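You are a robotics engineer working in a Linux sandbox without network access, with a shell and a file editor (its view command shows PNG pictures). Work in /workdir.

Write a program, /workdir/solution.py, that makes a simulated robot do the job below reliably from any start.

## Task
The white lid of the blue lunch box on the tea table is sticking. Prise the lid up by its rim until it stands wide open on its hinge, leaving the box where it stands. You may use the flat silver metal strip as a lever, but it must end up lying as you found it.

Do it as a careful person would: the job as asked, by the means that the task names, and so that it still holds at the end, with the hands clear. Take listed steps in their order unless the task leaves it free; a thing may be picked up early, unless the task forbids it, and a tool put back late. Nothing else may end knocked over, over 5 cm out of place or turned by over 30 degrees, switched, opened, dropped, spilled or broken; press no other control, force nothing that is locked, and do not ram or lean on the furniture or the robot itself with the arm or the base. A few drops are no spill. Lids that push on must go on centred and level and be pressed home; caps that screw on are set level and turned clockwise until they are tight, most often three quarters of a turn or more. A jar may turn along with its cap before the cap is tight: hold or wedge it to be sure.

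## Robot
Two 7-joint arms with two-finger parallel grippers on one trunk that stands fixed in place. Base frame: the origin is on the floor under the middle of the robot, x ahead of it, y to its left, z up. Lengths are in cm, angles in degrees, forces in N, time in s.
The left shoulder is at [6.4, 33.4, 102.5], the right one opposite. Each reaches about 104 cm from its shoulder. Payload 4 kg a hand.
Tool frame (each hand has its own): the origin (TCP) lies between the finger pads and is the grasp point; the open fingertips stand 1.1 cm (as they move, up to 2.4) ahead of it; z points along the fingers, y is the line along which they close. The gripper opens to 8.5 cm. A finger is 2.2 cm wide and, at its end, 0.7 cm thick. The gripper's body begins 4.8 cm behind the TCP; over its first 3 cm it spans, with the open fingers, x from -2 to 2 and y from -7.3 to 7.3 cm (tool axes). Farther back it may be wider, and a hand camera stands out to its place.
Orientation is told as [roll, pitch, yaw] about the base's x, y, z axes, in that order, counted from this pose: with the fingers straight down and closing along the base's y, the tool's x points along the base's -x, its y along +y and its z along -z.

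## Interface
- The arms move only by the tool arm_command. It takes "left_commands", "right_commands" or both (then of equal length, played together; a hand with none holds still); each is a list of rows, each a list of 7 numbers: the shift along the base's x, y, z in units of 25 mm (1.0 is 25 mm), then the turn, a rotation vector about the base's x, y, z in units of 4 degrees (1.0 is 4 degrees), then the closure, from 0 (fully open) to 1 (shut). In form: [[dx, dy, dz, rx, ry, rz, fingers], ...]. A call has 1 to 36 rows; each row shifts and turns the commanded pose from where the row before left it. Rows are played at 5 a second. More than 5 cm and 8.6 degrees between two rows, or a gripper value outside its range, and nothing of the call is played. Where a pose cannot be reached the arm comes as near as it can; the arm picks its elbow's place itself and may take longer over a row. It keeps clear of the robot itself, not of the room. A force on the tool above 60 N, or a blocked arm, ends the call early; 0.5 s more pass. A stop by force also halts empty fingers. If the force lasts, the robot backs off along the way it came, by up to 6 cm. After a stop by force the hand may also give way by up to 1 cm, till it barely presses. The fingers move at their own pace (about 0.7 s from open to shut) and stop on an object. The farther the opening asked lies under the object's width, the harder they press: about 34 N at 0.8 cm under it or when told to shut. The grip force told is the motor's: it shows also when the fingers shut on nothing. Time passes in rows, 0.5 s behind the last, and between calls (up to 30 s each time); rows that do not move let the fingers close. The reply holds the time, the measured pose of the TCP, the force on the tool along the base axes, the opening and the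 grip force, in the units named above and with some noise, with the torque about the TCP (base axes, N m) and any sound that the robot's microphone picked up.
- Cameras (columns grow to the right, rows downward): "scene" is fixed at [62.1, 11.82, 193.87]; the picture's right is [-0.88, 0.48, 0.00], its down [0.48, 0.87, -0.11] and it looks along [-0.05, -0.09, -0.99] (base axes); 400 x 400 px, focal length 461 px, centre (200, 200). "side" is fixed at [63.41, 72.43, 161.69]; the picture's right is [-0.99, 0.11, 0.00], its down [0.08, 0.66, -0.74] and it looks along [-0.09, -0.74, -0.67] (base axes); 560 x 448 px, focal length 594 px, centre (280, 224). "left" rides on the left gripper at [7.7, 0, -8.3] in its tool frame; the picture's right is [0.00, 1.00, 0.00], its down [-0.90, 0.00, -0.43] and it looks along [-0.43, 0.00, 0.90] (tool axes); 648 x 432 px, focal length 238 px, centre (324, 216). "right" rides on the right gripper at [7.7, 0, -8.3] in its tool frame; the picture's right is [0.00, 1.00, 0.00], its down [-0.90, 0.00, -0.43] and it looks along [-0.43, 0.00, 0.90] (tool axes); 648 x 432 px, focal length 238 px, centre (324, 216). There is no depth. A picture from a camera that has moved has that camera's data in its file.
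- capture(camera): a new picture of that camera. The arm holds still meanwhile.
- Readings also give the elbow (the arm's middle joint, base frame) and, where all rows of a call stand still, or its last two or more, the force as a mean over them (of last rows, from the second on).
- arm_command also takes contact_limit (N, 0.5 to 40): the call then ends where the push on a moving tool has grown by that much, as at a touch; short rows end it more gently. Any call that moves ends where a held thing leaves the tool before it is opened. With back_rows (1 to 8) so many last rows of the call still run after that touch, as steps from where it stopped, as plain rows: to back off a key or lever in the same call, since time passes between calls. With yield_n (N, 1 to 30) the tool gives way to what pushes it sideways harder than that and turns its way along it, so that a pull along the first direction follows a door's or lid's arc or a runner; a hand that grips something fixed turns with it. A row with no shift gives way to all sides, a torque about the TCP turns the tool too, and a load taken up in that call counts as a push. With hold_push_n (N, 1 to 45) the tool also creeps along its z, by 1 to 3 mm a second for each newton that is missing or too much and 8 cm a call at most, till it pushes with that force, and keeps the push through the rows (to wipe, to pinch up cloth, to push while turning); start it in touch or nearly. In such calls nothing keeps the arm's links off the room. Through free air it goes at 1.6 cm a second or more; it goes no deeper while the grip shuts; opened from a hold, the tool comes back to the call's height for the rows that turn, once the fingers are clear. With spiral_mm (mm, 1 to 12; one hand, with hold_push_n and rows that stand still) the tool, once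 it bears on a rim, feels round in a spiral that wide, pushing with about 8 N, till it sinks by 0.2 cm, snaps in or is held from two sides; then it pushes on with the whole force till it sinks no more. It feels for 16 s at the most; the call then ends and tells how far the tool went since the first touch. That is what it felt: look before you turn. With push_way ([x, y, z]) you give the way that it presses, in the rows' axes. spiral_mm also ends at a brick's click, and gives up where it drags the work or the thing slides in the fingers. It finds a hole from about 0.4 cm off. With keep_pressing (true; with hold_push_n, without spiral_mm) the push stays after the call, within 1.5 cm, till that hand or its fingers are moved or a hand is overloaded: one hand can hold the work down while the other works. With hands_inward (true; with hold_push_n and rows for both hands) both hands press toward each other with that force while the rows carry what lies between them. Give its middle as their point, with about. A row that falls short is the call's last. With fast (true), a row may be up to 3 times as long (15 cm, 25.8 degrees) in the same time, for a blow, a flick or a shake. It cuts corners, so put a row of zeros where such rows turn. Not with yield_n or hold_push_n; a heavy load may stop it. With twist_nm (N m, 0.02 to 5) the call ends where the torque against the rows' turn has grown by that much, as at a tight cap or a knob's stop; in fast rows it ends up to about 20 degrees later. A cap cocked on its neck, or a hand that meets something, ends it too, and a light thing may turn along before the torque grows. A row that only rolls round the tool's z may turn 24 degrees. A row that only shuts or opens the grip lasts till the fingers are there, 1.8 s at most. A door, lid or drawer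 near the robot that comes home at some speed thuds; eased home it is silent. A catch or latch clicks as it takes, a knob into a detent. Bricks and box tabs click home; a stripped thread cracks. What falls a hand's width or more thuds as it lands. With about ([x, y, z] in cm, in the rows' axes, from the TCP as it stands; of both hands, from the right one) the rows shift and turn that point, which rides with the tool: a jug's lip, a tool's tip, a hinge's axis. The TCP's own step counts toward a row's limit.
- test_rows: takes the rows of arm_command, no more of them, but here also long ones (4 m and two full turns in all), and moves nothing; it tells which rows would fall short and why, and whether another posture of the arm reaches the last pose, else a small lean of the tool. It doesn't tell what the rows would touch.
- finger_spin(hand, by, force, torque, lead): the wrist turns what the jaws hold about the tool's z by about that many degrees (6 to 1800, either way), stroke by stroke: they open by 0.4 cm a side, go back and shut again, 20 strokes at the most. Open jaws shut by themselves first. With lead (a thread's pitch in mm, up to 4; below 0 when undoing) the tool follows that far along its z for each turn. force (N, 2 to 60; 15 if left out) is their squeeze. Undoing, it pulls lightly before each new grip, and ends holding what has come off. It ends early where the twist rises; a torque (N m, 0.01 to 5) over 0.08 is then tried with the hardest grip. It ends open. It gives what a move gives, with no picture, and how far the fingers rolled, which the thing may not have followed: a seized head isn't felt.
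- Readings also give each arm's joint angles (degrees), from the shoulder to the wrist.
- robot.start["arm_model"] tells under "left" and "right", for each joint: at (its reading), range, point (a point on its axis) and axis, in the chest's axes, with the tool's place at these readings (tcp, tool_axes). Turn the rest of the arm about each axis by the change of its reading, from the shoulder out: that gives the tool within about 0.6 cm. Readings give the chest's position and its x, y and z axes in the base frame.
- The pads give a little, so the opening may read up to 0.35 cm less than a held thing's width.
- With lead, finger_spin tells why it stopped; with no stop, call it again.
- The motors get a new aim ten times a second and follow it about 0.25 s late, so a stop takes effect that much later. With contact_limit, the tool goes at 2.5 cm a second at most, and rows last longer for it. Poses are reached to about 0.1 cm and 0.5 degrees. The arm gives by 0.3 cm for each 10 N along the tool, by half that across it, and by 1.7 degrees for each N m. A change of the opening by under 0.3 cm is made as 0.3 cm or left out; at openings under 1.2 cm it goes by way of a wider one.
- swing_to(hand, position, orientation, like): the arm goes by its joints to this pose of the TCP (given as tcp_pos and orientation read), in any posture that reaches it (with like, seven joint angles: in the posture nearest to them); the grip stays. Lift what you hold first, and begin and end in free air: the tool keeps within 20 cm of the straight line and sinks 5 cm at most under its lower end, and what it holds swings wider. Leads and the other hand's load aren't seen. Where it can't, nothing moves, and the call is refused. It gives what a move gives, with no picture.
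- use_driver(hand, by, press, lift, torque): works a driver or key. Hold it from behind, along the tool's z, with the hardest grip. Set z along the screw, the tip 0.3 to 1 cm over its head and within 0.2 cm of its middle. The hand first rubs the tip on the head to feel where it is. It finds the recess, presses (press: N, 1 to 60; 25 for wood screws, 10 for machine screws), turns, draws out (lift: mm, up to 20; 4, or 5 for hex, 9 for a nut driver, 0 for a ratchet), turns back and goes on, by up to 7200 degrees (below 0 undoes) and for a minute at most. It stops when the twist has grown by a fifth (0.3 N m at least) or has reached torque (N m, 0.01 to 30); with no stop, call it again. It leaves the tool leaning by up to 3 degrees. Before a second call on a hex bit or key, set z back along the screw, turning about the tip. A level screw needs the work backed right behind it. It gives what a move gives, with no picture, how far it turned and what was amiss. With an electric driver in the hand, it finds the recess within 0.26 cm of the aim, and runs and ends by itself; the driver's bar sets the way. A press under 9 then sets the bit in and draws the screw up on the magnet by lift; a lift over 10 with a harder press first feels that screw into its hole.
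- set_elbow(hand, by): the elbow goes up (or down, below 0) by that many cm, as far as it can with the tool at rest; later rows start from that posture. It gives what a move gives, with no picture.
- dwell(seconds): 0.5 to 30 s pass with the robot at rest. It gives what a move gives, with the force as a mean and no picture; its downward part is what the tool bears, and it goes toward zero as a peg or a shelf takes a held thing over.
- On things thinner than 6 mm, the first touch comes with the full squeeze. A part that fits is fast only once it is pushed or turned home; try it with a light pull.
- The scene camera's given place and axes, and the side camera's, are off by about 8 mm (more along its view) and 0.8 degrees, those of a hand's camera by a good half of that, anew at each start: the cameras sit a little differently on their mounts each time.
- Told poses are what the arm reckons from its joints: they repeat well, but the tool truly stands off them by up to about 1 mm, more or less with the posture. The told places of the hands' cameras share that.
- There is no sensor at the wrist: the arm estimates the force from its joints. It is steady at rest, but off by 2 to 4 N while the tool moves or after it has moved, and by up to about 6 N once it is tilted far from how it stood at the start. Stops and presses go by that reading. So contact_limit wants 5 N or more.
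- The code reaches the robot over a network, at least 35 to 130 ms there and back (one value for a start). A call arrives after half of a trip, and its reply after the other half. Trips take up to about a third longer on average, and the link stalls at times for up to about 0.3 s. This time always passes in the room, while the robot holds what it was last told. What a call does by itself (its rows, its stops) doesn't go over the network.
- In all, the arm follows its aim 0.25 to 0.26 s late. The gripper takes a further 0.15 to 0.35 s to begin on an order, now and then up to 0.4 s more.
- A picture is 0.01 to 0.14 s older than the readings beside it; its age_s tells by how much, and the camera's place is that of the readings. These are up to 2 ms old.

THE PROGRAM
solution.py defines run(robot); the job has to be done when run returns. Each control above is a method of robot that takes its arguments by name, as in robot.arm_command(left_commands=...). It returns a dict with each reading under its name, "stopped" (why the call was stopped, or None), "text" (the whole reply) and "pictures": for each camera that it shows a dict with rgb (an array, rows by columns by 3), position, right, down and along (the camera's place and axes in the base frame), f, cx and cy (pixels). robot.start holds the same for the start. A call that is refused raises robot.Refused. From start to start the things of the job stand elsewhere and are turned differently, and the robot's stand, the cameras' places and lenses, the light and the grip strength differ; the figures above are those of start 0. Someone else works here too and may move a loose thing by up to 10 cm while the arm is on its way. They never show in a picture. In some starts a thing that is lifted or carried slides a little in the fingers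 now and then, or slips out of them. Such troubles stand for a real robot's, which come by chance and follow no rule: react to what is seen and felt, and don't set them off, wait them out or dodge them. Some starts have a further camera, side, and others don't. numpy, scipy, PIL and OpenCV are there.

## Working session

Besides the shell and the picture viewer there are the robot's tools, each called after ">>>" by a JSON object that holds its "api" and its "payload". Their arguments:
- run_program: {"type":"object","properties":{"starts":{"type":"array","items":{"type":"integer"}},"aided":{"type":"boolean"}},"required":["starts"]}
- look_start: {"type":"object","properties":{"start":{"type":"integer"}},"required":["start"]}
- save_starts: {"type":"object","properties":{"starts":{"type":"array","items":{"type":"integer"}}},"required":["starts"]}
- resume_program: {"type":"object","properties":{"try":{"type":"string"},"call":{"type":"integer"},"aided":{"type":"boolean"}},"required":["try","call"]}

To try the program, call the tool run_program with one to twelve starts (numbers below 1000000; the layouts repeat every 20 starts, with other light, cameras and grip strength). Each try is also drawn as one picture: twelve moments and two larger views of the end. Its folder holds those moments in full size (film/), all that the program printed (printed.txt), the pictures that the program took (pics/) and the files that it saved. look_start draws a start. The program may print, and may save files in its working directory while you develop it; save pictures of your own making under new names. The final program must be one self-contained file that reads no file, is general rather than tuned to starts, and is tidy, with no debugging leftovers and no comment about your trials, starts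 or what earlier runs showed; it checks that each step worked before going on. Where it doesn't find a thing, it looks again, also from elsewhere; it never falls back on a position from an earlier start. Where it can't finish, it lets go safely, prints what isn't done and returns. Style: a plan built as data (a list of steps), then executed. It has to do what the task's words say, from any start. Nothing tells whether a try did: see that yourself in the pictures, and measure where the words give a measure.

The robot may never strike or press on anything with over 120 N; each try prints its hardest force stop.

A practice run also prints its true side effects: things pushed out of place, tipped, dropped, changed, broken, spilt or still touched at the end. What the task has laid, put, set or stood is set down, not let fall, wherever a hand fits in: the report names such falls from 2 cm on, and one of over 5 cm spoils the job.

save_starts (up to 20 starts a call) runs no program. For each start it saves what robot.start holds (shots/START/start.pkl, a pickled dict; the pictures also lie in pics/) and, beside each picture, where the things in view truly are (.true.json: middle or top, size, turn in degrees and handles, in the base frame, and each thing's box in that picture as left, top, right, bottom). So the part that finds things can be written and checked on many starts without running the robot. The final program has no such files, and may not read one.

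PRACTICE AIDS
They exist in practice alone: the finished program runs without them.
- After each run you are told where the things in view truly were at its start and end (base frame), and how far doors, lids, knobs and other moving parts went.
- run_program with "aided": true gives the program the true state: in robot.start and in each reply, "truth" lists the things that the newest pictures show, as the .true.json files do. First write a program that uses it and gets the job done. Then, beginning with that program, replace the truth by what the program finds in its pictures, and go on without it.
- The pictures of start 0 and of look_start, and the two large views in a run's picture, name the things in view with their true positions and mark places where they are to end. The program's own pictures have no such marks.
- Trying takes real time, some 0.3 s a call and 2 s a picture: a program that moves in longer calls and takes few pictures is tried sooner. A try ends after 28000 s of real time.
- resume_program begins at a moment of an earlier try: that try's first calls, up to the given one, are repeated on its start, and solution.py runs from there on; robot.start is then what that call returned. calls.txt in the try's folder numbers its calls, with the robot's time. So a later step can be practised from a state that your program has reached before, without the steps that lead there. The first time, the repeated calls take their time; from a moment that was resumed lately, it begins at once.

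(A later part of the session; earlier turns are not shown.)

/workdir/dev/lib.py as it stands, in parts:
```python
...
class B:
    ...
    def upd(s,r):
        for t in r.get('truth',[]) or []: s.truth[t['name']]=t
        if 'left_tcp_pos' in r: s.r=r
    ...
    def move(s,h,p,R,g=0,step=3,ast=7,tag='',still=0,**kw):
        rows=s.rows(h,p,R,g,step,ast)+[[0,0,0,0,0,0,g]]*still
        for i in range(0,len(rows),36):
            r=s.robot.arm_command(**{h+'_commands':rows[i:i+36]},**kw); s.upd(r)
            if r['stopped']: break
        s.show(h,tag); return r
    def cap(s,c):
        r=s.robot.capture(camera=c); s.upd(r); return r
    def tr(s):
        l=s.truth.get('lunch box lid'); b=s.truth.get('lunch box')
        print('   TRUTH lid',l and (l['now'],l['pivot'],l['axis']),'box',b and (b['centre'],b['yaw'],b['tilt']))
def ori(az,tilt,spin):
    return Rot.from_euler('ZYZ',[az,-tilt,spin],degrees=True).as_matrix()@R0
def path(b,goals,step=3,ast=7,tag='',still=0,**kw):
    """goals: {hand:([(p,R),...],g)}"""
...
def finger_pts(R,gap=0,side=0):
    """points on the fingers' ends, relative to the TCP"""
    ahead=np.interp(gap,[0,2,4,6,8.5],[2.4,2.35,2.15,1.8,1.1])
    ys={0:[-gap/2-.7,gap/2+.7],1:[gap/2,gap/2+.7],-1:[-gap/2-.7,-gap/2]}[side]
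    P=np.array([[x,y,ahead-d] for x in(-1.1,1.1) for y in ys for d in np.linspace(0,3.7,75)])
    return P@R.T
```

```bash
cd /workdir; ls; ls dev runs; cat dev/lib.py; cat dev/e7.py
```

```text
dev
pics
runs
shots
solution.py
start0
dev:
a.png
e1.py
e2.py
e3.py
e4.py
e5.py
e6.py
e7.py
geo.py
grip.png
last.sh
lib.py
m1.py
m_scene0.png
m_scene1.png
m_side0.png
m_side1.png
mont.py
summ.py

runs:
002_start0
003_start0
004_start0
005_start0
006_start0
007_start0
008_start0
009_start0
010_start0
import numpy as np
from scipy.spatial.transform import Rotation as Rot
R0=np.diag([-1.,1,-1])
def Rof(o): return Rot.from_euler('xyz',o,degrees=True).as_matrix()@R0
def oof(R): return Rot.from_matrix(R@R0.T).as_euler('xyz',degrees=True)
class B:
    def __init__(s,robot):
        s.robot=robot; s.r=robot.start; s.truth={}; s.upd(s.r)
    def upd(s,r):
        for t in r.get('truth',[]) or []: s.truth[t['name']]=t
        if 'left_tcp_pos' in r: s.r=r
    def pose(s,h): return np.array(s.r[h+'_tcp_pos']),Rof(s.r[h+'_orientation'])
    def show(s,h,tag=''):
        r=s.r
        extra=[l for l in r['text'].split('\n') if not l.startswith(('t:','left_','right_','chest','left joints','right joints'))]
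        print(tag,'t',r['t'],h,r[h+'_tcp_pos'],r[h+'_orientation'],'F',r[h+'_ft_force'],'gap',r[h+'_finger_gap'],'J',r[h+'_joint angles'],r['stopped'],extra)
    def rows(s,h,p,R,g,step=3,ast=7):
        p0,Ra=s.pose(h)
        rv=Rot.from_matrix(R@Ra.T).as_rotvec(degrees=True); d=np.array(p)-p0
        n=int(max(1,np.ceil(np.linalg.norm(d)/step),np.ceil(np.linalg.norm(rv)/ast)))
        return [[*map(float,d/n/2.5),*map(float,rv/n/4),g]]*n
    def move(s,h,p,R,g=0,step=3,ast=7,tag='',still=0,**kw):
        rows=s.rows(h,p,R,g,step,ast)+[[0,0,0,0,0,0,g]]*still
        for i in range(0,len(rows),36):
            r=s.robot.arm_command(**{h+'_commands':rows[i:i+36]},**kw); s.upd(r)
            if r['stopped']: break
        s.show(h,tag); return r
    def cap(s,c):
        r=s.robot.capture(camera=c); s.upd(r); return r
    def tr(s):
        l=s.truth.get('lunch box lid'); b=s.truth.get('lunch box')
        print('   TRUTH lid',l and (l['now'],l['pivot'],l['axis']),'box',b and (b['centre'],b['yaw'],b['tilt']))
def ori(az,tilt,spin):
    return Rot.from_euler('ZYZ',[az,-tilt,spin],degrees=True).as_matrix()@R0
def path(b,goals,step=3,ast=7,tag='',still=0,**kw):
    """goals: {hand:([(p,R),...],g)}"""
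    allrows={}
    n=len(next(iter(goals.values()))[0])
    cur={h:b.pose(h) for h in goals}
    for h in goals: allrows[h]=[]
    for i in range(n):
        seg={}
        for h,(ps,g) in goals.items():
            p,R=ps[i]; p0,Ra=cur[h]
            seg[h]=(np.array(p)-p0,Rot.from_matrix(R@Ra.T).as_rotvec(degrees=True)); cur[h]=(np.array(p,float),R)
        m=int(max(1,*[np.ceil(np.linalg.norm(d)/step) for d,_ in seg.values()],*[np.ceil(np.linalg.norm(v)/ast) for _,v in seg.values()]))
        for h,(d,v) in seg.items(): allrows[h]+=[[*map(float,d/m/2.5),*map(float,v/m/4),goals[h][1]]]*m
    for h in goals: allrows[h]+=[[0,0,0,0,0,0,goals[h][1]]]*still
    N=len(next(iter(allrows.values())))
    for i in range(0,N,36):
        r=b.robot.arm_command(**{h+'_commands':allrows[h][i:i+36] for h in goals},**kw); b.upd(r)
        if r['stopped']: break
    for h in goals: b.show(h,tag)
    return r
def finger_pts(R,gap=0,side=0):
    """points on the fingers' ends, relative to the TCP"""
    ahead=np.interp(gap,[0,2,4,6,8.5],[2.4,2.35,2.15,1.8,1.1])
    ys={0:[-gap/2-.7,gap/2+.7],1:[gap/2,gap/2+.7],-1:[-gap/2-.7,-gap/2]}[side]
    P=np.array([[x,y,ahead-d] for x in(-1.1,1.1) for y in ys for d in np.linspace(0,3.7,75)])
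    return P@R.T
def run(robot):
    b=B(robot)
    lid=b.truth['lunch box lid']; pv=np.array(lid['pivot'])
    RL=ori(-40,25,90); RR=ori(45,50,180)
    gap=8.2
    corner=np.array([pv[0]-12.6,pv[1]-9.5,91.6]); dg=np.array([1,1,0])/2**.5
    ahead=1.2
    PR=corner+dg*gap/2-RR@np.array([1.1,0,ahead]); print(RR@np.array([1.1,0,ahead]))
    P=finger_pts(RL); k=P[P[:,2].argmin()]
    PL=np.array([pv[0]-4,pv[1]+2,94])-k
    path(b,{'left':([([42,24,114],ori(0,15,45)),([46,22,110],ori(-20,20,90))],1),'right':([([42,-20,114],ori(0,15,-90)),([48,-16,112],ori(20,40,-179))],0)})
    path(b,{'left':([(PL+[0,0,8],RL)],1),'right':([(PR-dg*5+[0,0,8],RR)],0)})
    path(b,{'left':([(PL,RL)],1),'right':([(PR-dg*5,RR)],0)})
    def cmd(h,rows,**kw):
        r=robot.arm_command(**{h+'_commands':rows},**kw); b.upd(r); b.show(h,str(r[h+'_grip_force'])); return r
    Z=[0,0,0,0,0,0,1]
    cmd('left',[Z]*25,hold_push_n=30,push_way=[0,0,-1],keep_pressing=True)
    b.cap('right');b.tr()
    b.move('right',PR,RR,0,step=1,still=2)
    b.cap('right');b.tr()
    for gp in (8.0,7.6,7.2,6.8,6.4):
        g=1-gp/8.5
        r=cmd('right',[[0,0,0,0,0,0,g]]*5); b.show('left')
        b.cap('right');b.tr()
    for i in range(5):
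        cmd('left',[[0,0,0.3/2.5,0,0,0,1]]+[Z]*3); b.show('right',str(b.r['right_grip_force'])); b.cap('right'); b.tr()
    b.cap('left');b.cap('side')
```

```bash
cd /workdir; cat shots/0/pics/000_scene.true.json 2>/dev/null | head -120; ls shots/0 shots/0/pics
```

```text
{"time_s": 0.0, "things": [{"name": "lunch box lid", "centre": [68.8, 6.0, 93.2], "handles": [[61.8, 6.0, 93.2]], "moves": "turns", "axis": [0.0, 1.0, 0.0], "pivot": [75.4, 6.0, 92.8], "now": -0.0, "shut_open": [0.0, 120.0], "box": [113, 184, 204, 288]}, {"name": "short track offcut", "centre": [84.9, 15.3, 88.6], "size": [20.0, 4.8, 1.2], "yaw": 84.0, "tilt": 0, "foot_top_z": [88.0, 89.2], "box": [91, 261, 144, 353]}, {"name": "microwave door", "centre": [62.6, -36.4, 102.1], "handles": [[57.4, -50.9, 102.1]], "moves": "turns", "axis": [0.0, 0.0, -1.0], "pivot": [61.2, -19.2, 101.5], "now": 0.0, "shut_open": [0.0, 100.0], "box": [55, 0, 139, 130]}]}shots/0:
pics
start.pkl

shots/0/pics:
000_left.json
000_left.png
000_left.true.json
000_right.json
000_right.png
000_right.true.json
000_scene.json
000_scene.png
000_scene.true.json
000_side.json
000_side.png
000_side.true.json
```

View /workdir/start0/pics/000_side.png

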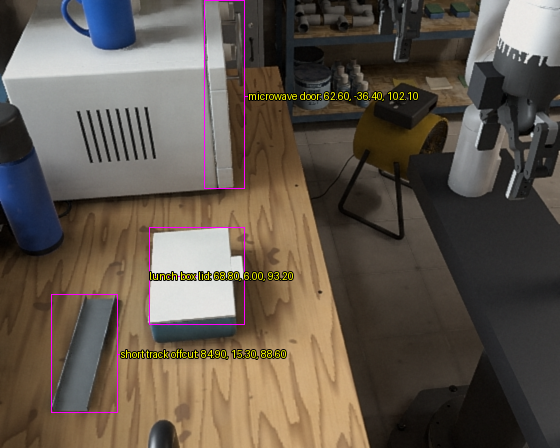

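View /workdir/runs/010_start0/film.png

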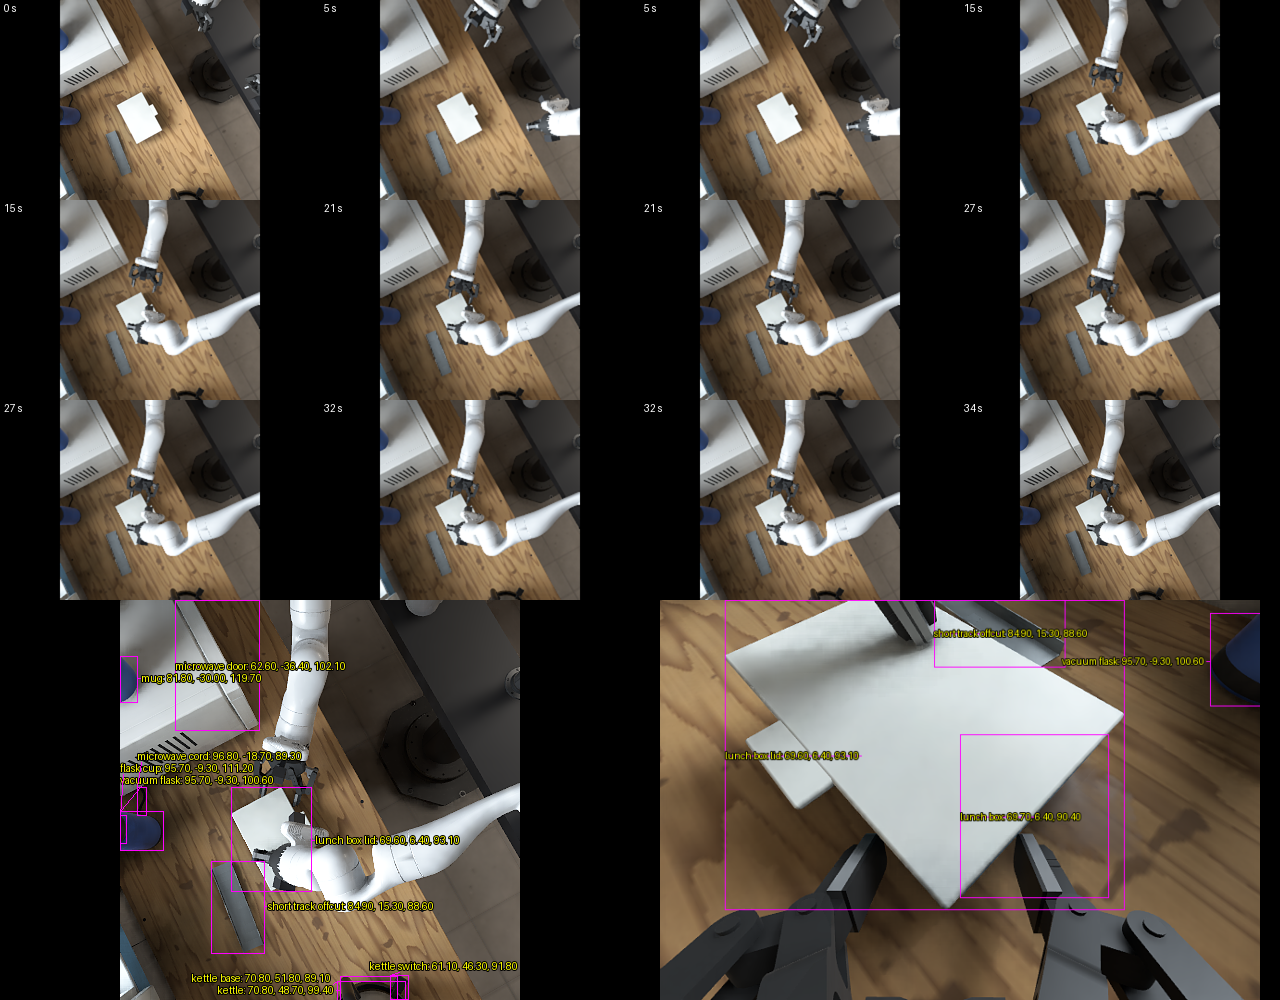

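```bash
cd /workdir; cut -c1-260 runs/010_start0/printed.txt; ls runs/010_start0 runs/010_start0/pics
```

```text
[1.14998169 1.14998169 0.07130376]
 t 5.4 left [45.95, 22.11, 110.03] [-20.0, -0.1, 70.1] F [0.0, 1.3, -0.1] gap 0.0 J [32.0, -0.7, 18.3, 100.6, -2.1, 60.2, 97.0] None []
 t 5.4 right [47.98, -16.09, 111.96] [0.6, 40.0, -158.8] F [-1.1, 0.5, 2.7] gap 8.52 J [18.0, -6.6, -4.2, 112.4, 1.5, 34.1, -2.3] None []
 t 7.9 left [71.91, 9.14, 104.47] [-24.9, 0.0, 50.0] F [-1.0, 0.3, 0.6] gap 0.0 J [21.1, 39.4, 12.9, 55.4, -21.5, 64.5, 123.1] None []
 t 7.9 right [61.01, -5.26, 99.63] [0.4, 50.0, -134.6] F [-1.5, 1.5, 4.1] gap 8.52 J [-13.5, 30.1, -41.7, 108.5, -45.5, 3.3, 73.8] None []
 t 9.2 left [71.76, 9.04, 96.48] [-25.1, 0.0, 50.0] F [0.7, -0.6, -0.5] gap 0.0 J [21.4, 41.5, 12.0, 66.5, -23.9, 51.7, 127.5] None []
 t 9.2 right [60.99, -5.36, 91.52] [0.1, 50.1, -134.8] F [-0.6, 1.2, 1.5] gap 8.52 J [-19.7, 46.7, -54.5, 113.4, -38.9, -14.8, 78.4] None []
17.4 t 14.8 left [71.96, 8.9, 95.68] [-27.1, -0.4, 49.9] F [-6.6, 2.3, 29.3] gap 0.0 J [20.5, 41.3, 10.2, 69.4, -24.6, 47.3, 129.3] None []
   TRUTH lid (-0.0, [75.7, 5.9, 92.8], [0.0, 1.0, 0.0]) box ([69.3, 5.9, 90.4], -90.0, 0)
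 t 17.7 right [64.64, -1.7, 91.36] [-0.6, 50.0, -135.7] F [-2.1, 2.0, 2.6] gap 8.52 J [-10.3, 46.9, -46.4, 104.5, -43.0, -10.2, 78.4] None []
   TRUTH lid (-0.0, [75.8, 5.9, 92.8], [0.0, 1.0, 0.0]) box ([69.4, 5.9, 90.4], -90.0, 0)
1.9 t 19.5 right [64.67, -1.84, 91.38] [-0.4, 50.1, -135.7] F [-1.5, -1.1, 2.8] gap 8.07 J [-10.4, 46.9, -46.5, 104.6, -42.9, -10.4, 78.3] None []
 t 19.5 left [72.02, 8.9, 95.68] [-27.1, -0.5, 49.8] F [-5.3, 1.9, 29.0] gap 0.0 J [20.5, 41.3, 10.2, 69.4, -24.7, 47.2, 129.4] None []
   TRUTH lid (-0.0, [75.8, 5.9, 92.8], [0.0, 1.0, 0.0]) box ([69.4, 5.9, 90.4], -90.0, 0)
2.2 t 21.4 right [64.65, -1.73, 91.39] [-0.3, 50.2, -135.6] F [-2.6, 1.2, 2.8] gap 8.31 J [-10.4, 47.1, -46.7, 104.7, -42.6, -10.8, 78.3] stopped in row 5 (right hand): the held thing left the tool; the commanded pose is now the measured one ['stopped in row 5
 t 21.4 left [72.2, 9.04, 95.67] [-27.2, -0.6, 49.9] F [-4.7, 1.9, 29.4] gap 0.0 J [20.4, 41.4, 10.2, 69.3, -24.6, 47.0, 129.4] stopped in row 5 (right hand): the held thing left the tool; the commanded pose is now the measured one ['stopped in row 5 (right ha
   TRUTH lid (-0.0, [75.9, 6.0, 92.8], [0.01, 1.0, 0.0]) box ([69.5, 6.0, 90.4], -91.0, 0)
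0.1 t 23.2 right [64.63, -1.73, 91.41] [-0.1, 50.4, -135.6] F [-2.2, 2.9, 2.7] gap 8.16 J [-10.7, 47.3, -47.3, 105.0, -42.2, -11.5, 78.0] stopped in row 5 (right hand): the held thing left the tool; the commanded pose is now the measured one ['stopped in row 5
 t 23.2 left [72.35, 9.19, 95.66] [-27.4, -0.8, 50.1] F [-2.1, 2.0, 29.8] gap 0.0 J [20.3, 41.4, 10.3, 69.2, -24.6, 46.9, 129.4] stopped in row 5 (right hand): the held thing left the tool; the commanded pose is now the measured one ['stopped in row 5 (right h
   TRUTH lid (-0.0, [76.1, 6.1, 92.8], [0.01, 1.0, 0.0]) box ([69.7, 6.2, 90.4], -90.0, 0)
17.2 t 25.2 right [64.59, -2.13, 91.45] [0.1, 50.4, -135.8] F [-4.7, -5.4, 5.1] gap 6.92 J [-11.1, 47.1, -47.5, 105.4, -42.0, -11.8, 77.8] None []
 t 25.2 left [72.37, 9.19, 95.66] [-27.4, -0.8, 50.1] F [-1.1, 1.5, 29.0] gap 0.0 J [20.3, 41.4, 10.3, 69.2, -24.6, 46.8, 129.4] None []
   TRUTH lid (-0.0, [76.1, 6.1, 92.8], [0.01, 1.0, 0.0]) box ([69.7, 6.2, 90.4], -90.0, 0)
17.2 t 26.8 right [64.48, -2.22, 91.48] [0.2, 50.3, -135.6] F [-6.6, -6.2, 5.2] gap 6.68 J [-11.2, 47.0, -47.5, 105.6, -42.0, -11.8, 77.8] None []
 t 26.8 left [72.38, 9.2, 95.66] [-27.4, -0.8, 50.1] F [-0.6, 1.7, 28.7] gap 0.0 J [20.3, 41.4, 10.3, 69.2, -24.6, 46.8, 129.4] None []
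   TRUTH lid (-0.0, [76.2, 6.1, 92.8], [0.01, 1.0, 0.0]) box ([69.8, 6.2, 90.4], -90.0, 0)
18.3 t 28.2 left [72.4, 9.21, 95.67] [-27.2, -0.9, 50.1] F [0.9, 1.7, 25.7] gap 0.0 J [20.4, 41.5, 10.4, 69.0, -24.4, 47.1, 129.2] None []
17.2 t 28.2 right [64.49, -2.21, 91.48] [0.2, 50.3, -135.6] F [-6.5, -6.1, 5.3] gap 6.68 J [-11.2, 47.0, -47.5, 105.6, -42.0, -11.8, 77.8] None []
   TRUTH lid (-0.0, [76.2, 6.2, 92.8], [0.01, 1.0, 0.0]) box ([69.8, 6.2, 90.4], -90.0, 0)
17.7 t 29.6 left [72.4, 9.22, 95.68] [-27.2, -0.9, 50.2] F [4.4, 0.4, 22.2] gap 0.0 J [20.4, 41.5, 10.4, 69.0, -24.3, 47.1, 129.0] None []
17.4 t 29.6 right [64.5, -2.2, 91.48] [0.2, 50.3, -135.6] F [-6.6, -6.0, 5.3] gap 6.68 J [-11.2, 46.9, -47.5, 105.6, -41.9, -11.8, 77.8] None []
   TRUTH lid (-0.0, [76.2, 6.2, 92.8], [0.01, 1.0, 0.0]) box ([69.8, 6.2, 90.4], -90.0, 0)
18.2 t 31.0 left [72.44, 9.2, 95.71] [-26.9, -0.9, 50.3] F [4.1, 0.3, 19.4] gap 0.0 J [20.5, 41.6, 10.6, 68.6, -24.2, 47.6, 128.7] None []
17.3 t 31.0 right [64.5, -2.19, 91.48] [0.2, 50.3, -135.6] F [-6.5, -5.8, 5.4] gap 6.68 J [-11.2, 46.9, -47.5, 105.6, -41.9, -11.8, 77.8] None []
   TRUTH lid (-0.0, [76.2, 6.2, 92.8], [0.01, 1.0, 0.0]) box ([69.8, 6.2, 90.4], -90.0, 0)
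17.7 t 32.4 left [72.44, 9.22, 95.72] [-26.7, -0.8, 50.3] F [5.3, 0.0, 16.3] gap 0.0 J [20.6, 41.7, 10.7, 68.4, -24.0, 47.9, 128.5] None []
17.6 t 32.4 right [64.51, -2.16, 91.48] [0.2, 50.3, -135.5] F [-6.6, -5.7, 5.4] gap 6.68 J [-11.2, 47.0, -47.5, 105.6, -41.9, -11.8, 77.8] None []
   TRUTH lid (-0.0, [76.2, 6.2, 92.8], [0.01, 1.0, 0.0]) box ([69.8, 6.3, 90.4], -90.0, 0)
17.9 t 33.8 left [72.41, 9.34, 95.74] [-26.5, -0.8, 50.4] F [6.0, -0.3, 13.0] gap 0.0 J [20.6, 41.7, 10.8, 68.2, -23.8, 48.2, 128.2] None []
17.1 t 33.8 right [64.48, -2.1, 91.47] [0.2, 50.3, -135.4] F [-6.5, -5.1, 5.2] gap 6.68 J [-11.2, 47.0, -47.5, 105.5, -41.9, -11.7, 77.9] None []
   TRUTH lid (-0.0, [76.1, 6.3, 92.8], [0.0, 1.0, 0.0]) box ([69.7, 6.4, 90.4], -90.0, 0)
runs/010_start0:
calls.txt
film
film.png
pics
printed.txt
solution.py

runs/010_start0/pics:
000_left.json
000_left.png
000_right.json
000_right.png
000_scene.json
000_scene.png
000_side.json
000_side.png
007_right.json
007_right.png
009_right.json
009_right.png
011_right.json
011_right.png
014_right.json
014_right.png
016_right.json
016_right.png
018_right.json
018_right.png
021_right.json
021_right.png
023_right.json
023_right.png
025_right.json
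025_right.png
027_right.json
027_right.png
030_right.json
030_right.png
032_right.json
032_right.png
033_left.json
033_left.png
034_side.json
034_side.png
```

```bash
cd /workdir; python3 -c "
import pickle,json
s=pickle.load(open('shots/0/start.pkl','rb'))
print(s.keys())
for h in ('left','right'):
    m=s['arm_model'][h]
    print(h, json.dumps(m))
"; cat dev/summ.py | head -30; cat dev/last.sh dev/mont.py dev/geo.py
```

```text
dict_keys(['stopped', 'text', 't', 'left_tcp_pos', 'left_orientation', 'left_ft_force', 'left_wrist_torque', 'left_finger_gap', 'left_grip_force', 'left_joint angles', 'left_elbow', 'right_tcp_pos', 'right_orientation', 'right_ft_force', 'right_wrist_torque', 'right_finger_gap', 'right_grip_force', 'right_joint angles', 'right_elbow', 'chest position', 'chest axes', 'pictures', 'arm_model'])
left {"at": [42.29, -2.95, 14.87, 78.8, 0.73, 104.0, 152.79], "range": [[-175.0, 175.0], [-126.0, 126.0], [-175.0, 175.0], [2.0, 145.0], [-175.0, 175.0], [-117.0, 117.0], [-175.0, 175.0]], "point": [[6.0, 33.0, -12.84], [6.36, 33.4, 0.0], [5.99, 34.6, 21.01], [4.9, 34.76, 42.03], [22.58, 24.94, 47.1], [31.71, 20.21, 49.67], [31.71, 20.18, 32.92]], "axis": [[0.0, 0.0, -1.0], [0.6728, 0.7398, 0.0], [-0.0381, 0.0346, 0.9987], [0.4608, 0.8874, -0.0132], [0.8624, -0.4442, 0.2427], [0.4581, 0.8889, -0.0008], [0.0005, -0.0011, -1.0]], "slides": [false, false, false, false, false, false, false], "tcp": [31.71, 20.16, 18.72], "tool_axes": [[-1.0, 0.001, -0.0005], [0.001, 1.0, -0.0011], [0.0005, -0.0011, -1.0]]}
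right {"at": [30.84, 6.79, -3.85, 69.6, 0.49, 103.57, 145.47], "range": [[-175.0, 175.0], [-126.0, 126.0], [-175.0, 175.0], [2.0, 145.0], [-175.0, 175.0], [-117.0, 117.0], [-175.0, 175.0]], "point": [[6.0, -33.0, -12.84], [6.28, -33.46, 0.0], [8.74, -32.73, 20.89], [10.51, -30.93, 41.79], [26.83, -18.92, 46.7], [35.3, -13.07, 49.2], [35.31, -13.05, 32.45]], "axis": [[0.0, 0.0, 1.0], [-0.5127, 0.8586, 0.0], [-0.1015, -0.0606, -0.993], [-0.5687, 0.8225, 0.0079], [-0.8004, -0.5512, -0.2356], [-0.5671, 0.8237, -0.0004], [-0.001, -0.0002, 1.0]], "slides": [false, false, false, false, false, false, false], "tcp": [35.32, -13.05, 18.25], "tool_axes": [[-1.0, -0.0004, -0.001], [-0.0004, 1.0, 0.0002], [0.001, 0.0002, -1.0]]}
import pickle,json,glob,numpy as np
from PIL import Image
for s in range(20):
    d=pickle.load(open(f'shots/{s}/start.pkl','rb'))
    T={}
    for f in glob.glob(f'shots/{s}/pics/*.true.json'):
        for t in json.load(open(f))['things']: T[t['name']]=t
    print(s,list(d['pictures']),d['left_tcp_pos'],d['right_tcp_pos'],d['chest position'], d['pictures']['scene']['position'], d['pictures']['scene']['f'])
    for n,t in T.items():
        print('   ',{k:v for k,v in t.items() if k not in('box','moves')})
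for cam,(w,h) in {'scene':(400,400),'side':(560,448)}.items():
  for part in range(2):
    im=Image.new('RGB',(w*4,h*3))
    for i,s in enumerate(range(part*10,part*10+10)):
        im.paste(Image.open(f'shots/{s}/pics/000_{cam}.png'),((i%4)*w,(i//4)*h))
    im.save(f'dev/m_{cam}{part}.png')
#!/bin/bash
ls -d /workdir/runs/* | sort | tail -1
import sys
from PIL import Image
fs=sys.argv[1:]
ims=[Image.open(f) for f in fs]
w=max(i.width for i in ims);h=max(i.height for i in ims);c=min(3,len(ims))
im=Image.new('RGB',(w*c,h*((len(ims)+c-1)//c)))
for i,x in enumerate(ims): im.paste(x,((i%c)*w,(i//c)*h))
im.save('/workdir/dev/a.png')
import json,numpy as np
def cam(f):
    d=json.load(open(f)); return {k:np.array(v) for k,v in d.items()}
def ray(c,u,v): return c['along']+c['right']*(u-c['cx'])/c['f']+c['down']*(v-c['cy'])/c['f']
def onz(c,u,v,z):
    d=ray(c,u,v); return c['position']+d*(z-c['position'][2])/d[2]
def proj(c,P):
    q=np.asarray(P,float)-c['position']; w=q@c['along']
    return np.stack([c['cx']+c['f']*(q@c['right'])/w,c['cy']+c['f']*(q@c['down'])/w],-1)
```

View /workdir/dev/grip.png

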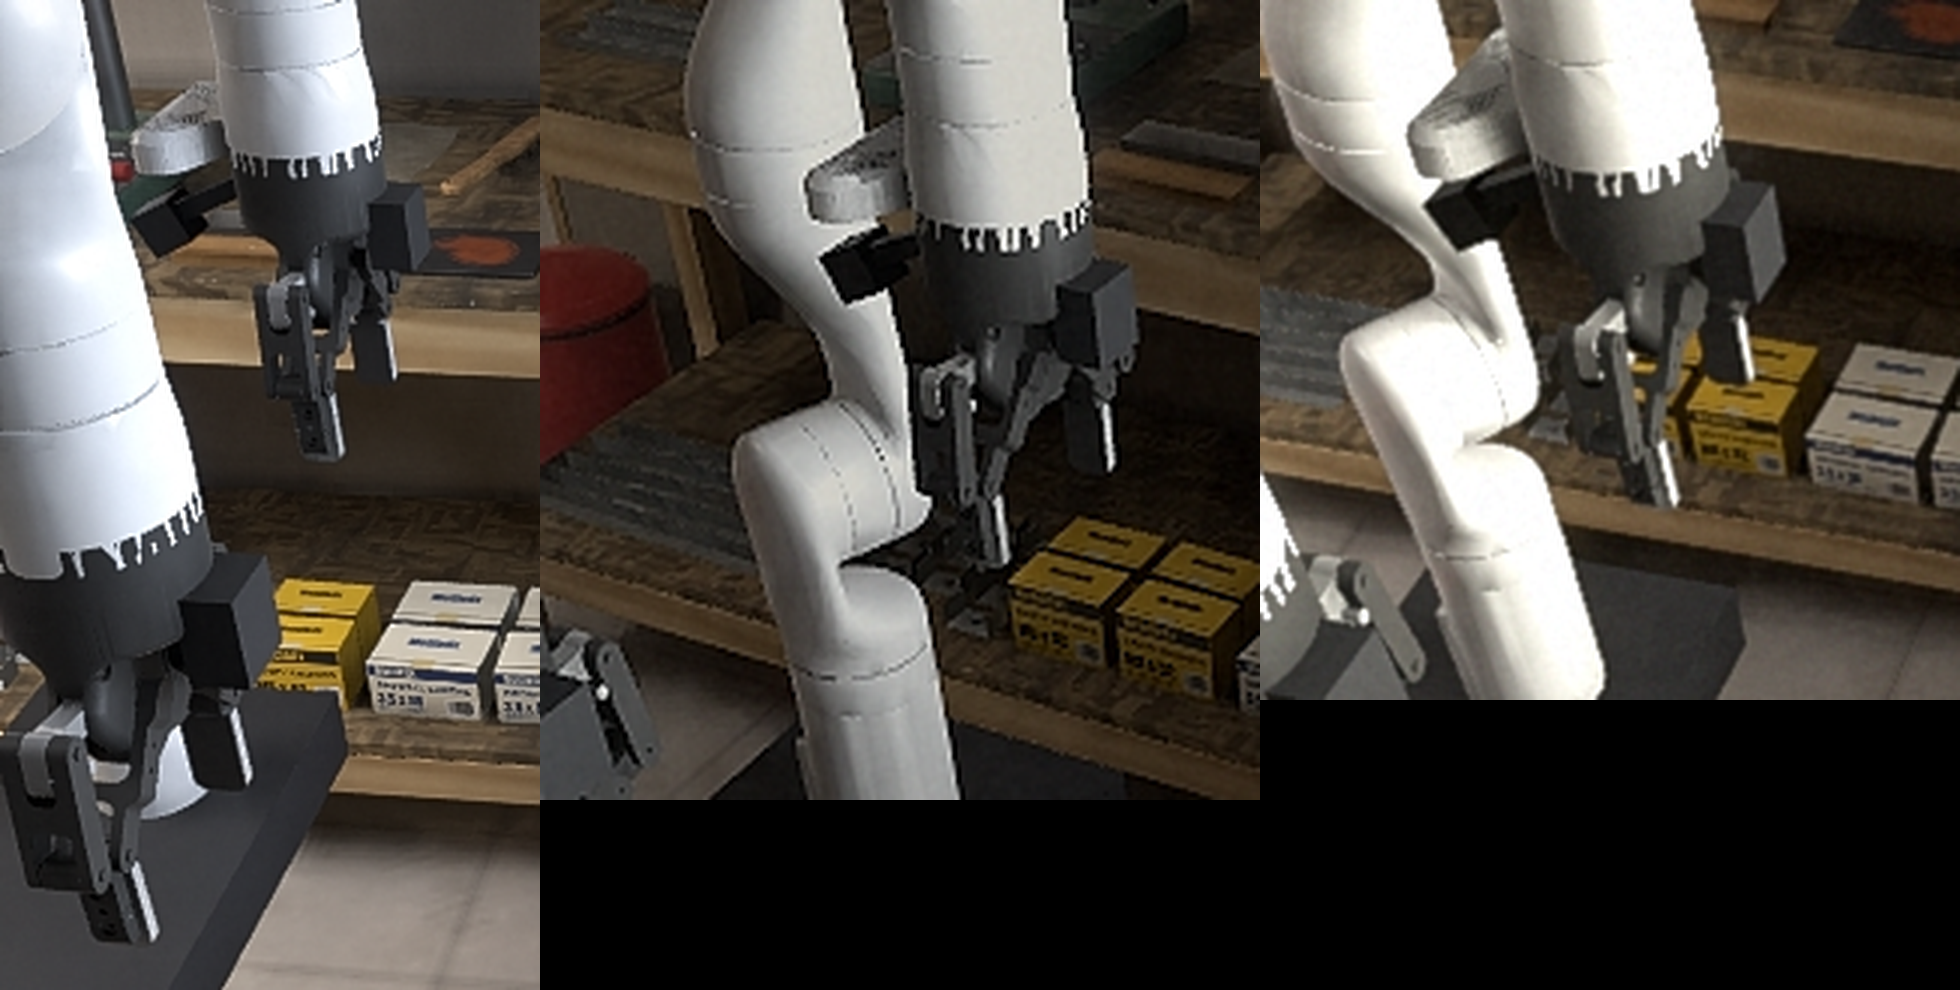

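```bash
cd /workdir; cat > dev/e8.py <<'EOF'
def both(b,dl,dr,gl,gr,n=1,still=3,tag='',**kw):
    L=[[*map(float,np.array(dl)/n/2.5),0,0,0,gl]]*n+[[0,0,0,0,0,0,gl]]*still
    R=[[*map(float,np.array(dr)/n/2.5),0,0,0,gr]]*n+[[0,0,0,0,0,0,gr]]*still
    r=b.robot.arm_command(left_commands=L,right_commands=R,**kw); b.upd(r)
    print(tag,'L',r['left_tcp_pos'],r['left_ft_force'],'R',r['right_tcp_pos'],r['right_ft_force'],r['right_finger_gap'],r['right_grip_force'],r['stopped'],[l for l in r['text'].split('\n') if 'sound' in l or 'click' in l or 'heard' in l])
    return r
def run(robot):
    b=B(robot)
    lid=b.truth['lunch box lid']; pv=np.array(lid['pivot']); O=np.array([pv[0]-12.6,pv[1],88.])
    RL=ori(-50,55,180); RR=ori(25,72,90)
    PR=O+[-0.67,-0.7,4.9]-RR[:,2]*2.4
    P=finger_pts(RL); k=P[P[:,0].argmax()]
    PL=O+[-0.3,1.8,3.0]-k
    hR=np.array([RR[0,2],RR[1,2],0]); hR/=np.linalg.norm(hR)
    g=1-2.5/8.5
    path(b,{'left':([([42,24,116],ori(0,15,90)),([48,24,112],ori(-20,40,179)),([50,22,106],RL)],1),'right':([([42,-20,116],ori(0,15,-90)),([48,-16,112],ori(10,40,-179)),([50,-8,104],RR)],g)})
    path(b,{'left':([(PL+[-6,5,5],RL)],1),'right':([(PR-hR*5,RR)],g)})
    b.cap('right');b.cap('left');b.tr()
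    b.move('right',PR,RR,g,step=1,still=2)
    b.cap('right');b.tr()
    b.move('left',PL+[-3,1,0],RL,1,step=1.5)
    b.move('left',PL,RL,1,step=1,still=2)
    b.cap('right');b.cap('left');b.cap('side');b.tr()
    both(b,[0,0,0],[0,0,0],1,1,still=6,tag='pinch')
    b.cap('right');b.tr()
    both(b,[0.8,0,0],[-0.3,0,0],1,1,n=3,tag='pre')
    b.cap('right');b.tr()
    for i in range(10):
        both(b,[0.15,0,-0.2],[-0.13,0,0.2],1,1,tag=str(i))
        b.cap('right');b.tr()
        if b.truth['lunch box lid']['now']>5: break
    b.cap('left');b.cap('side')
EOF
cat dev/lib.py dev/e8.py > solution.py
```

```text
(no output)
```

>>> {"api": "run_program", "payload": {"starts": [0], "aided": true}}

```text
start 0: the program ran to its end; ended at 36 s after 38 calls; force stops 0; side effects: lunch box was pushed out of place; lunch box is still touched; lunch box lid is still touched; picture: runs/011_start0/film.png
truly, at the start (base frame, cm): lunch box lid middle [68.8, 6.0, 93.2], turned to -0.0 degrees (shut 0.0, open 120.0); short track offcut middle [84.9, 15.3, 88.6], turned 84.0 degrees; microwave door middle [62.6, -36.4, 102.1], turned to 0.0 degrees (shut 0.0, open 100.0)
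truly, at the end (base frame, cm): lunch box lid middle [67.9, 2.0, 94.7], turned to 0.0 degrees (shut 0.0, open 120.0); short track offcut middle [84.9, 15.3, 88.6], turned 84.0 degrees; lunch box middle [67.8, 1.5, 92.0], turned -120.0 degrees; kettle switch middle [61.1, 46.3, 91.8], turned to 0.0 degrees (shut 0.0, open 14.0); vacuum flask middle [95.7, -9.3, 100.6], turned 0.0 degrees; microwave door middle [62.6, -36.4, 102.1], turned to 0.0 degrees (shut 0.0, open 100.0); kettle middle [70.8, 48.7, 99.4], turned -90.0 degrees; flask cup middle [95.7, -9.3, 111.2], turned 0.0 degrees; kettle base middle [70.8, 51.8, 89.1], turned -90.0 degrees; microwave plug middle [102.0, -11.0, 94.5], turned -90.0 degrees; microwave cord middle [96.8, -18.7, 89.3]
truly, parts that move: lunch box lid turns from 0 (shut) to 120 (open) degrees: -0 at the start, -0 to 0.1 on the way, 0 at the end; microwave door turns from 0 (shut) to 100 (open) degrees: 0 at the start, 0 to 0 on the way, 0 at the end; kettle switch turns from 0 (shut) to 14 (open) degrees: 0 at the start, 0 to 0 on the way, 0 at the end; kettle lid turns from 0 (shut) to 82 (open) degrees: -0 at the start, -0 to -0 on the way, -0 at the end; microwave turntable turns from 0 (shut) to 90 (open) degrees: 0 at the start, 0 to 0 on the way, 0 at the end
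-1.1, -2.6, -0.6] gap 0.0 J [37.2, 41.0, 44.8, 119.5, -113.6, 63.3, 135.1] None []
   TRUTH lid (-0.0, [75.4, 6.0, 92.8], [0.0, 1.0, 0.0]) box ([69.0, 6.0, 90.4], -90.0, 0)
pinch L [60.26, 9.35, 91.54] [-0.8, -2.4, -0.5] R [60.13, 4.33, 93.83] [-2.5, 0.5, 5.2] 0.83 33.7 None []
   TRUTH lid (0.0, [75.4, 6.0, 92.9], [0.0, 1.0, 0.0]) box ([69.0, 6.0, 90.5], -90.0, 0)
pre L [60.79, 9.24, 91.47] [-7.0, -3.2, -0.3] R [60.08, 4.23, 93.77] [2.2, 0.7, 4.8] 0.83 33.6 None []
   TRUTH lid (0.0, [75.4, 5.8, 92.9], [0.01, 1.0, -0.01]) box ([69.0, 5.9, 90.5], -91.0, 0)
0 L [60.86, 9.15, 91.46] [-8.4, -2.7, 1.7] R [60.07, 4.16, 93.82] [4.4, 1.1, 3.0] 0.83 33.7 None []
   TRUTH lid (0.0, [75.4, 5.6, 93.0], [0.02, 1.0, -0.01]) box ([69.0, 5.7, 90.5], -91.0, 1)
1 L [60.96, 9.05, 91.41] [-10.4, -3.8, 4.9] R [60.1, 4.11, 93.91] [7.4, 2.0, -0.2] 0.83 34.0 None []
   TRUTH lid (0.0, [75.5, 5.3, 93.0], [0.04, 1.0, -0.02]) box ([69.1, 5.5, 90.6], -92.0, 1)
2 L [61.22, 9.08, 91.09] [-8.2, -3.8, 3.9] R [59.84, 4.18, 94.08] [6.6, 3.1, -0.6] 0.8 33.9 None []
   TRUTH lid (0.0, [75.4, 4.1, 93.1], [0.13, 0.99, -0.03]) box ([69.0, 4.9, 90.7], -97.0, 2)
3 L [61.34, 9.06, 90.85] [-9.3, -2.5, 3.5] R [59.7, 4.16, 94.31] [5.5, 1.9, 0.3] 0.8 34.1 None []
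   TRUTH lid (0.0, [75.3, 3.4, 93.3], [0.18, 0.98, -0.05]) box ([69.0, 4.4, 90.9], -100.0, 3)
4 L [61.47, 9.13, 90.62] [-7.2, -4.9, 3.0] R [59.58, 4.19, 94.48] [5.2, 2.0, 0.1] 0.77 34.2 None []
   TRUTH lid (0.0, [75.2, 2.6, 93.5], [0.23, 0.97, -0.07]) box ([68.9, 4.0, 91.0], -103.0, 4)
5 L [61.69, 9.16, 90.38] [-7.3, -3.0, 2.8] R [59.44, 4.2, 94.72] [4.7, 1.9, 0.8] 0.71 33.8 None []
   TRUTH lid (0.0, [75.0, 1.7, 93.7], [0.29, 0.95, -0.09]) box ([68.8, 3.4, 91.2], -107.0, 5)
6 L [61.78, 9.15, 90.33] [-8.5, -2.6, 5.7] R [59.3, 4.18, 94.99] [5.0, 1.2, 2.0] 0.68 34.0 None []
   TRUTH lid (0.0, [74.7, 1.0, 93.9], [0.34, 0.93, -0.11]) box ([68.6, 2.9, 91.5], -110.0, 7)
7 L [61.92, 9.16, 90.33] [-10.9, -2.1, 7.7] R [59.11, 4.2, 95.23] [3.1, 1.2, 2.9] 0.68 33.5 None []
   TRUTH lid (0.0, [74.4, 0.2, 94.1], [0.4, 0.91, -0.14]) box ([68.4, 2.4, 91.7], -114.0, 8)
8 L [62.0, 9.14, 90.32] [-12.9, -2.2, 10.0] R [58.94, 4.16, 95.39] [4.6, 1.3, 1.9] 0.65 32.8 None []
   TRUTH lid (0.0, [74.0, -0.5, 94.2], [0.44, 0.89, -0.15]) box ([68.1, 2.0, 91.8], -116.0, 9)
9 L [62.19, 9.13, 90.31] [-12.9, -1.9, 11.8] R [58.78, 4.13, 95.66] [4.3, 0.0, 2.8] 0.59 32.7 None []
   TRUTH lid (0.0, [73.6, -1.3, 94.4], [0.49, 0.86, -0.17]) box ([67.8, 1.5, 92.0], -120.0, 10)
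```

```bash
cd /workdir; d=$(dev/last.sh); cut -c1-260 $d/printed.txt | head -20; ls $d/pics | grep png; cat $d/calls.txt | cut -c1-100 | head -20
```

```text
 t 10.2 left [49.81, 22.0, 106.06] [0.0, 55.1, 130.0] F [-0.3, -2.2, -1.1] gap 0.0 J [34.7, 9.2, 59.4, 125.5, -76.5, 62.2, 120.9] None []
 t 10.2 right [50.0, -8.07, 103.91] [-71.7, 0.0, 114.8] F [-2.3, -0.5, 4.9] gap 2.52 J [22.5, 15.6, -15.8, 144.8, -17.1, -53.3, -79.6] None []
 t 11.9 left [54.37, 14.28, 96.45] [0.2, 55.0, 130.2] F [-0.1, -1.5, -0.8] gap 0.0 J [35.2, 28.6, 49.3, 128.3, -102.6, 63.4, 136.4] None []
 t 11.9 right [55.47, 2.32, 93.67] [-72.3, 0.2, 114.9] F [-0.8, 2.0, 4.0] gap 2.52 J [33.9, 42.6, -15.2, 130.1, -24.1, -68.5, -76.5] None []
   TRUTH lid (-0.0, [75.4, 6.0, 92.8], [0.0, 1.0, 0.0]) box ([69.0, 6.0, 90.4], -90.0, 0)
 t 14.2 right [60.12, 4.3, 93.71] [-72.0, -0.2, 115.3] F [-1.1, 0.0, 2.0] gap 2.52 J [31.3, 43.8, -14.4, 121.4, -21.4, -60.3, -74.5] None []
   TRUTH lid (-0.0, [75.4, 6.0, 92.8], [0.0, 1.0, 0.0]) box ([69.0, 6.0, 90.4], -90.0, 0)
 t 15.8 left [57.28, 10.3, 91.43] [0.2, 55.0, 130.1] F [-0.1, -2.0, -1.1] gap 0.0 J [37.5, 39.1, 45.8, 125.2, -114.1, 65.0, 139.4] None []
 t 17.5 left [60.26, 9.35, 91.53] [0.1, 55.0, 130.2] F [-1.1, -2.6, -0.6] gap 0.0 J [37.2, 41.0, 44.8, 119.5, -113.6, 63.3, 135.1] None []
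   TRUTH lid (-0.0, [75.4, 6.0, 92.8], [0.0, 1.0, 0.0]) box ([69.0, 6.0, 90.4], -90.0, 0)
pinch L [60.26, 9.35, 91.54] [-0.8, -2.4, -0.5] R [60.13, 4.33, 93.83] [-2.5, 0.5, 5.2] 0.83 33.7 None []
   TRUTH lid (0.0, [75.4, 6.0, 92.9], [0.0, 1.0, 0.0]) box ([69.0, 6.0, 90.5], -90.0, 0)
pre L [60.79, 9.24, 91.47] [-7.0, -3.2, -0.3] R [60.08, 4.23, 93.77] [2.2, 0.7, 4.8] 0.83 33.6 None []
   TRUTH lid (0.0, [75.4, 5.8, 92.9], [0.01, 1.0, -0.01]) box ([69.0, 5.9, 90.5], -91.0, 0)
0 L [60.86, 9.15, 91.46] [-8.4, -2.7, 1.7] R [60.07, 4.16, 93.82] [4.4, 1.1, 3.0] 0.83 33.7 None []
   TRUTH lid (0.0, [75.4, 5.6, 93.0], [0.02, 1.0, -0.01]) box ([69.0, 5.7, 90.5], -91.0, 1)
1 L [60.96, 9.05, 91.41] [-10.4, -3.8, 4.9] R [60.1, 4.11, 93.91] [7.4, 2.0, -0.2] 0.83 34.0 None []
   TRUTH lid (0.0, [75.5, 5.3, 93.0], [0.04, 1.0, -0.02]) box ([69.1, 5.5, 90.6], -92.0, 1)
2 L [61.22, 9.08, 91.09] [-8.2, -3.8, 3.9] R [59.84, 4.18, 94.08] [6.6, 3.1, -0.6] 0.8 33.9 None []
   TRUTH lid (0.0, [75.4, 4.1, 93.1], [0.13, 0.99, -0.03]) box ([69.0, 4.9, 90.7], -97.0, 2)
000_left.png
000_right.png
000_scene.png
000_side.png
005_right.png
006_left.png
009_right.png
012_right.png
013_left.png
014_side.png
017_right.png
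019_right.png
021_right.png
023_right.png
026_right.png
028_right.png
030_right.png
032_right.png
035_right.png
037_right.png
039_right.png
041_right.png
042_left.png
043_side.png
1 8.4 s arm_command
2 10.2 s arm_command
3 11.9 s arm_command
4 12.0 s capture
5 12.0 s capture
6 14.2 s arm_command
7 14.2 s capture
8 15.8 s arm_command
9 17.5 s arm_command
10 17.6 s capture
11 17.6 s capture
12 17.7 s capture
13 20.2 s arm_command
14 20.3 s capture
15 22.1 s arm_command
16 22.1 s capture
17 23.4 s arm_command
18 23.5 s capture
19 24.9 s arm_command
20 24.9 s capture
```

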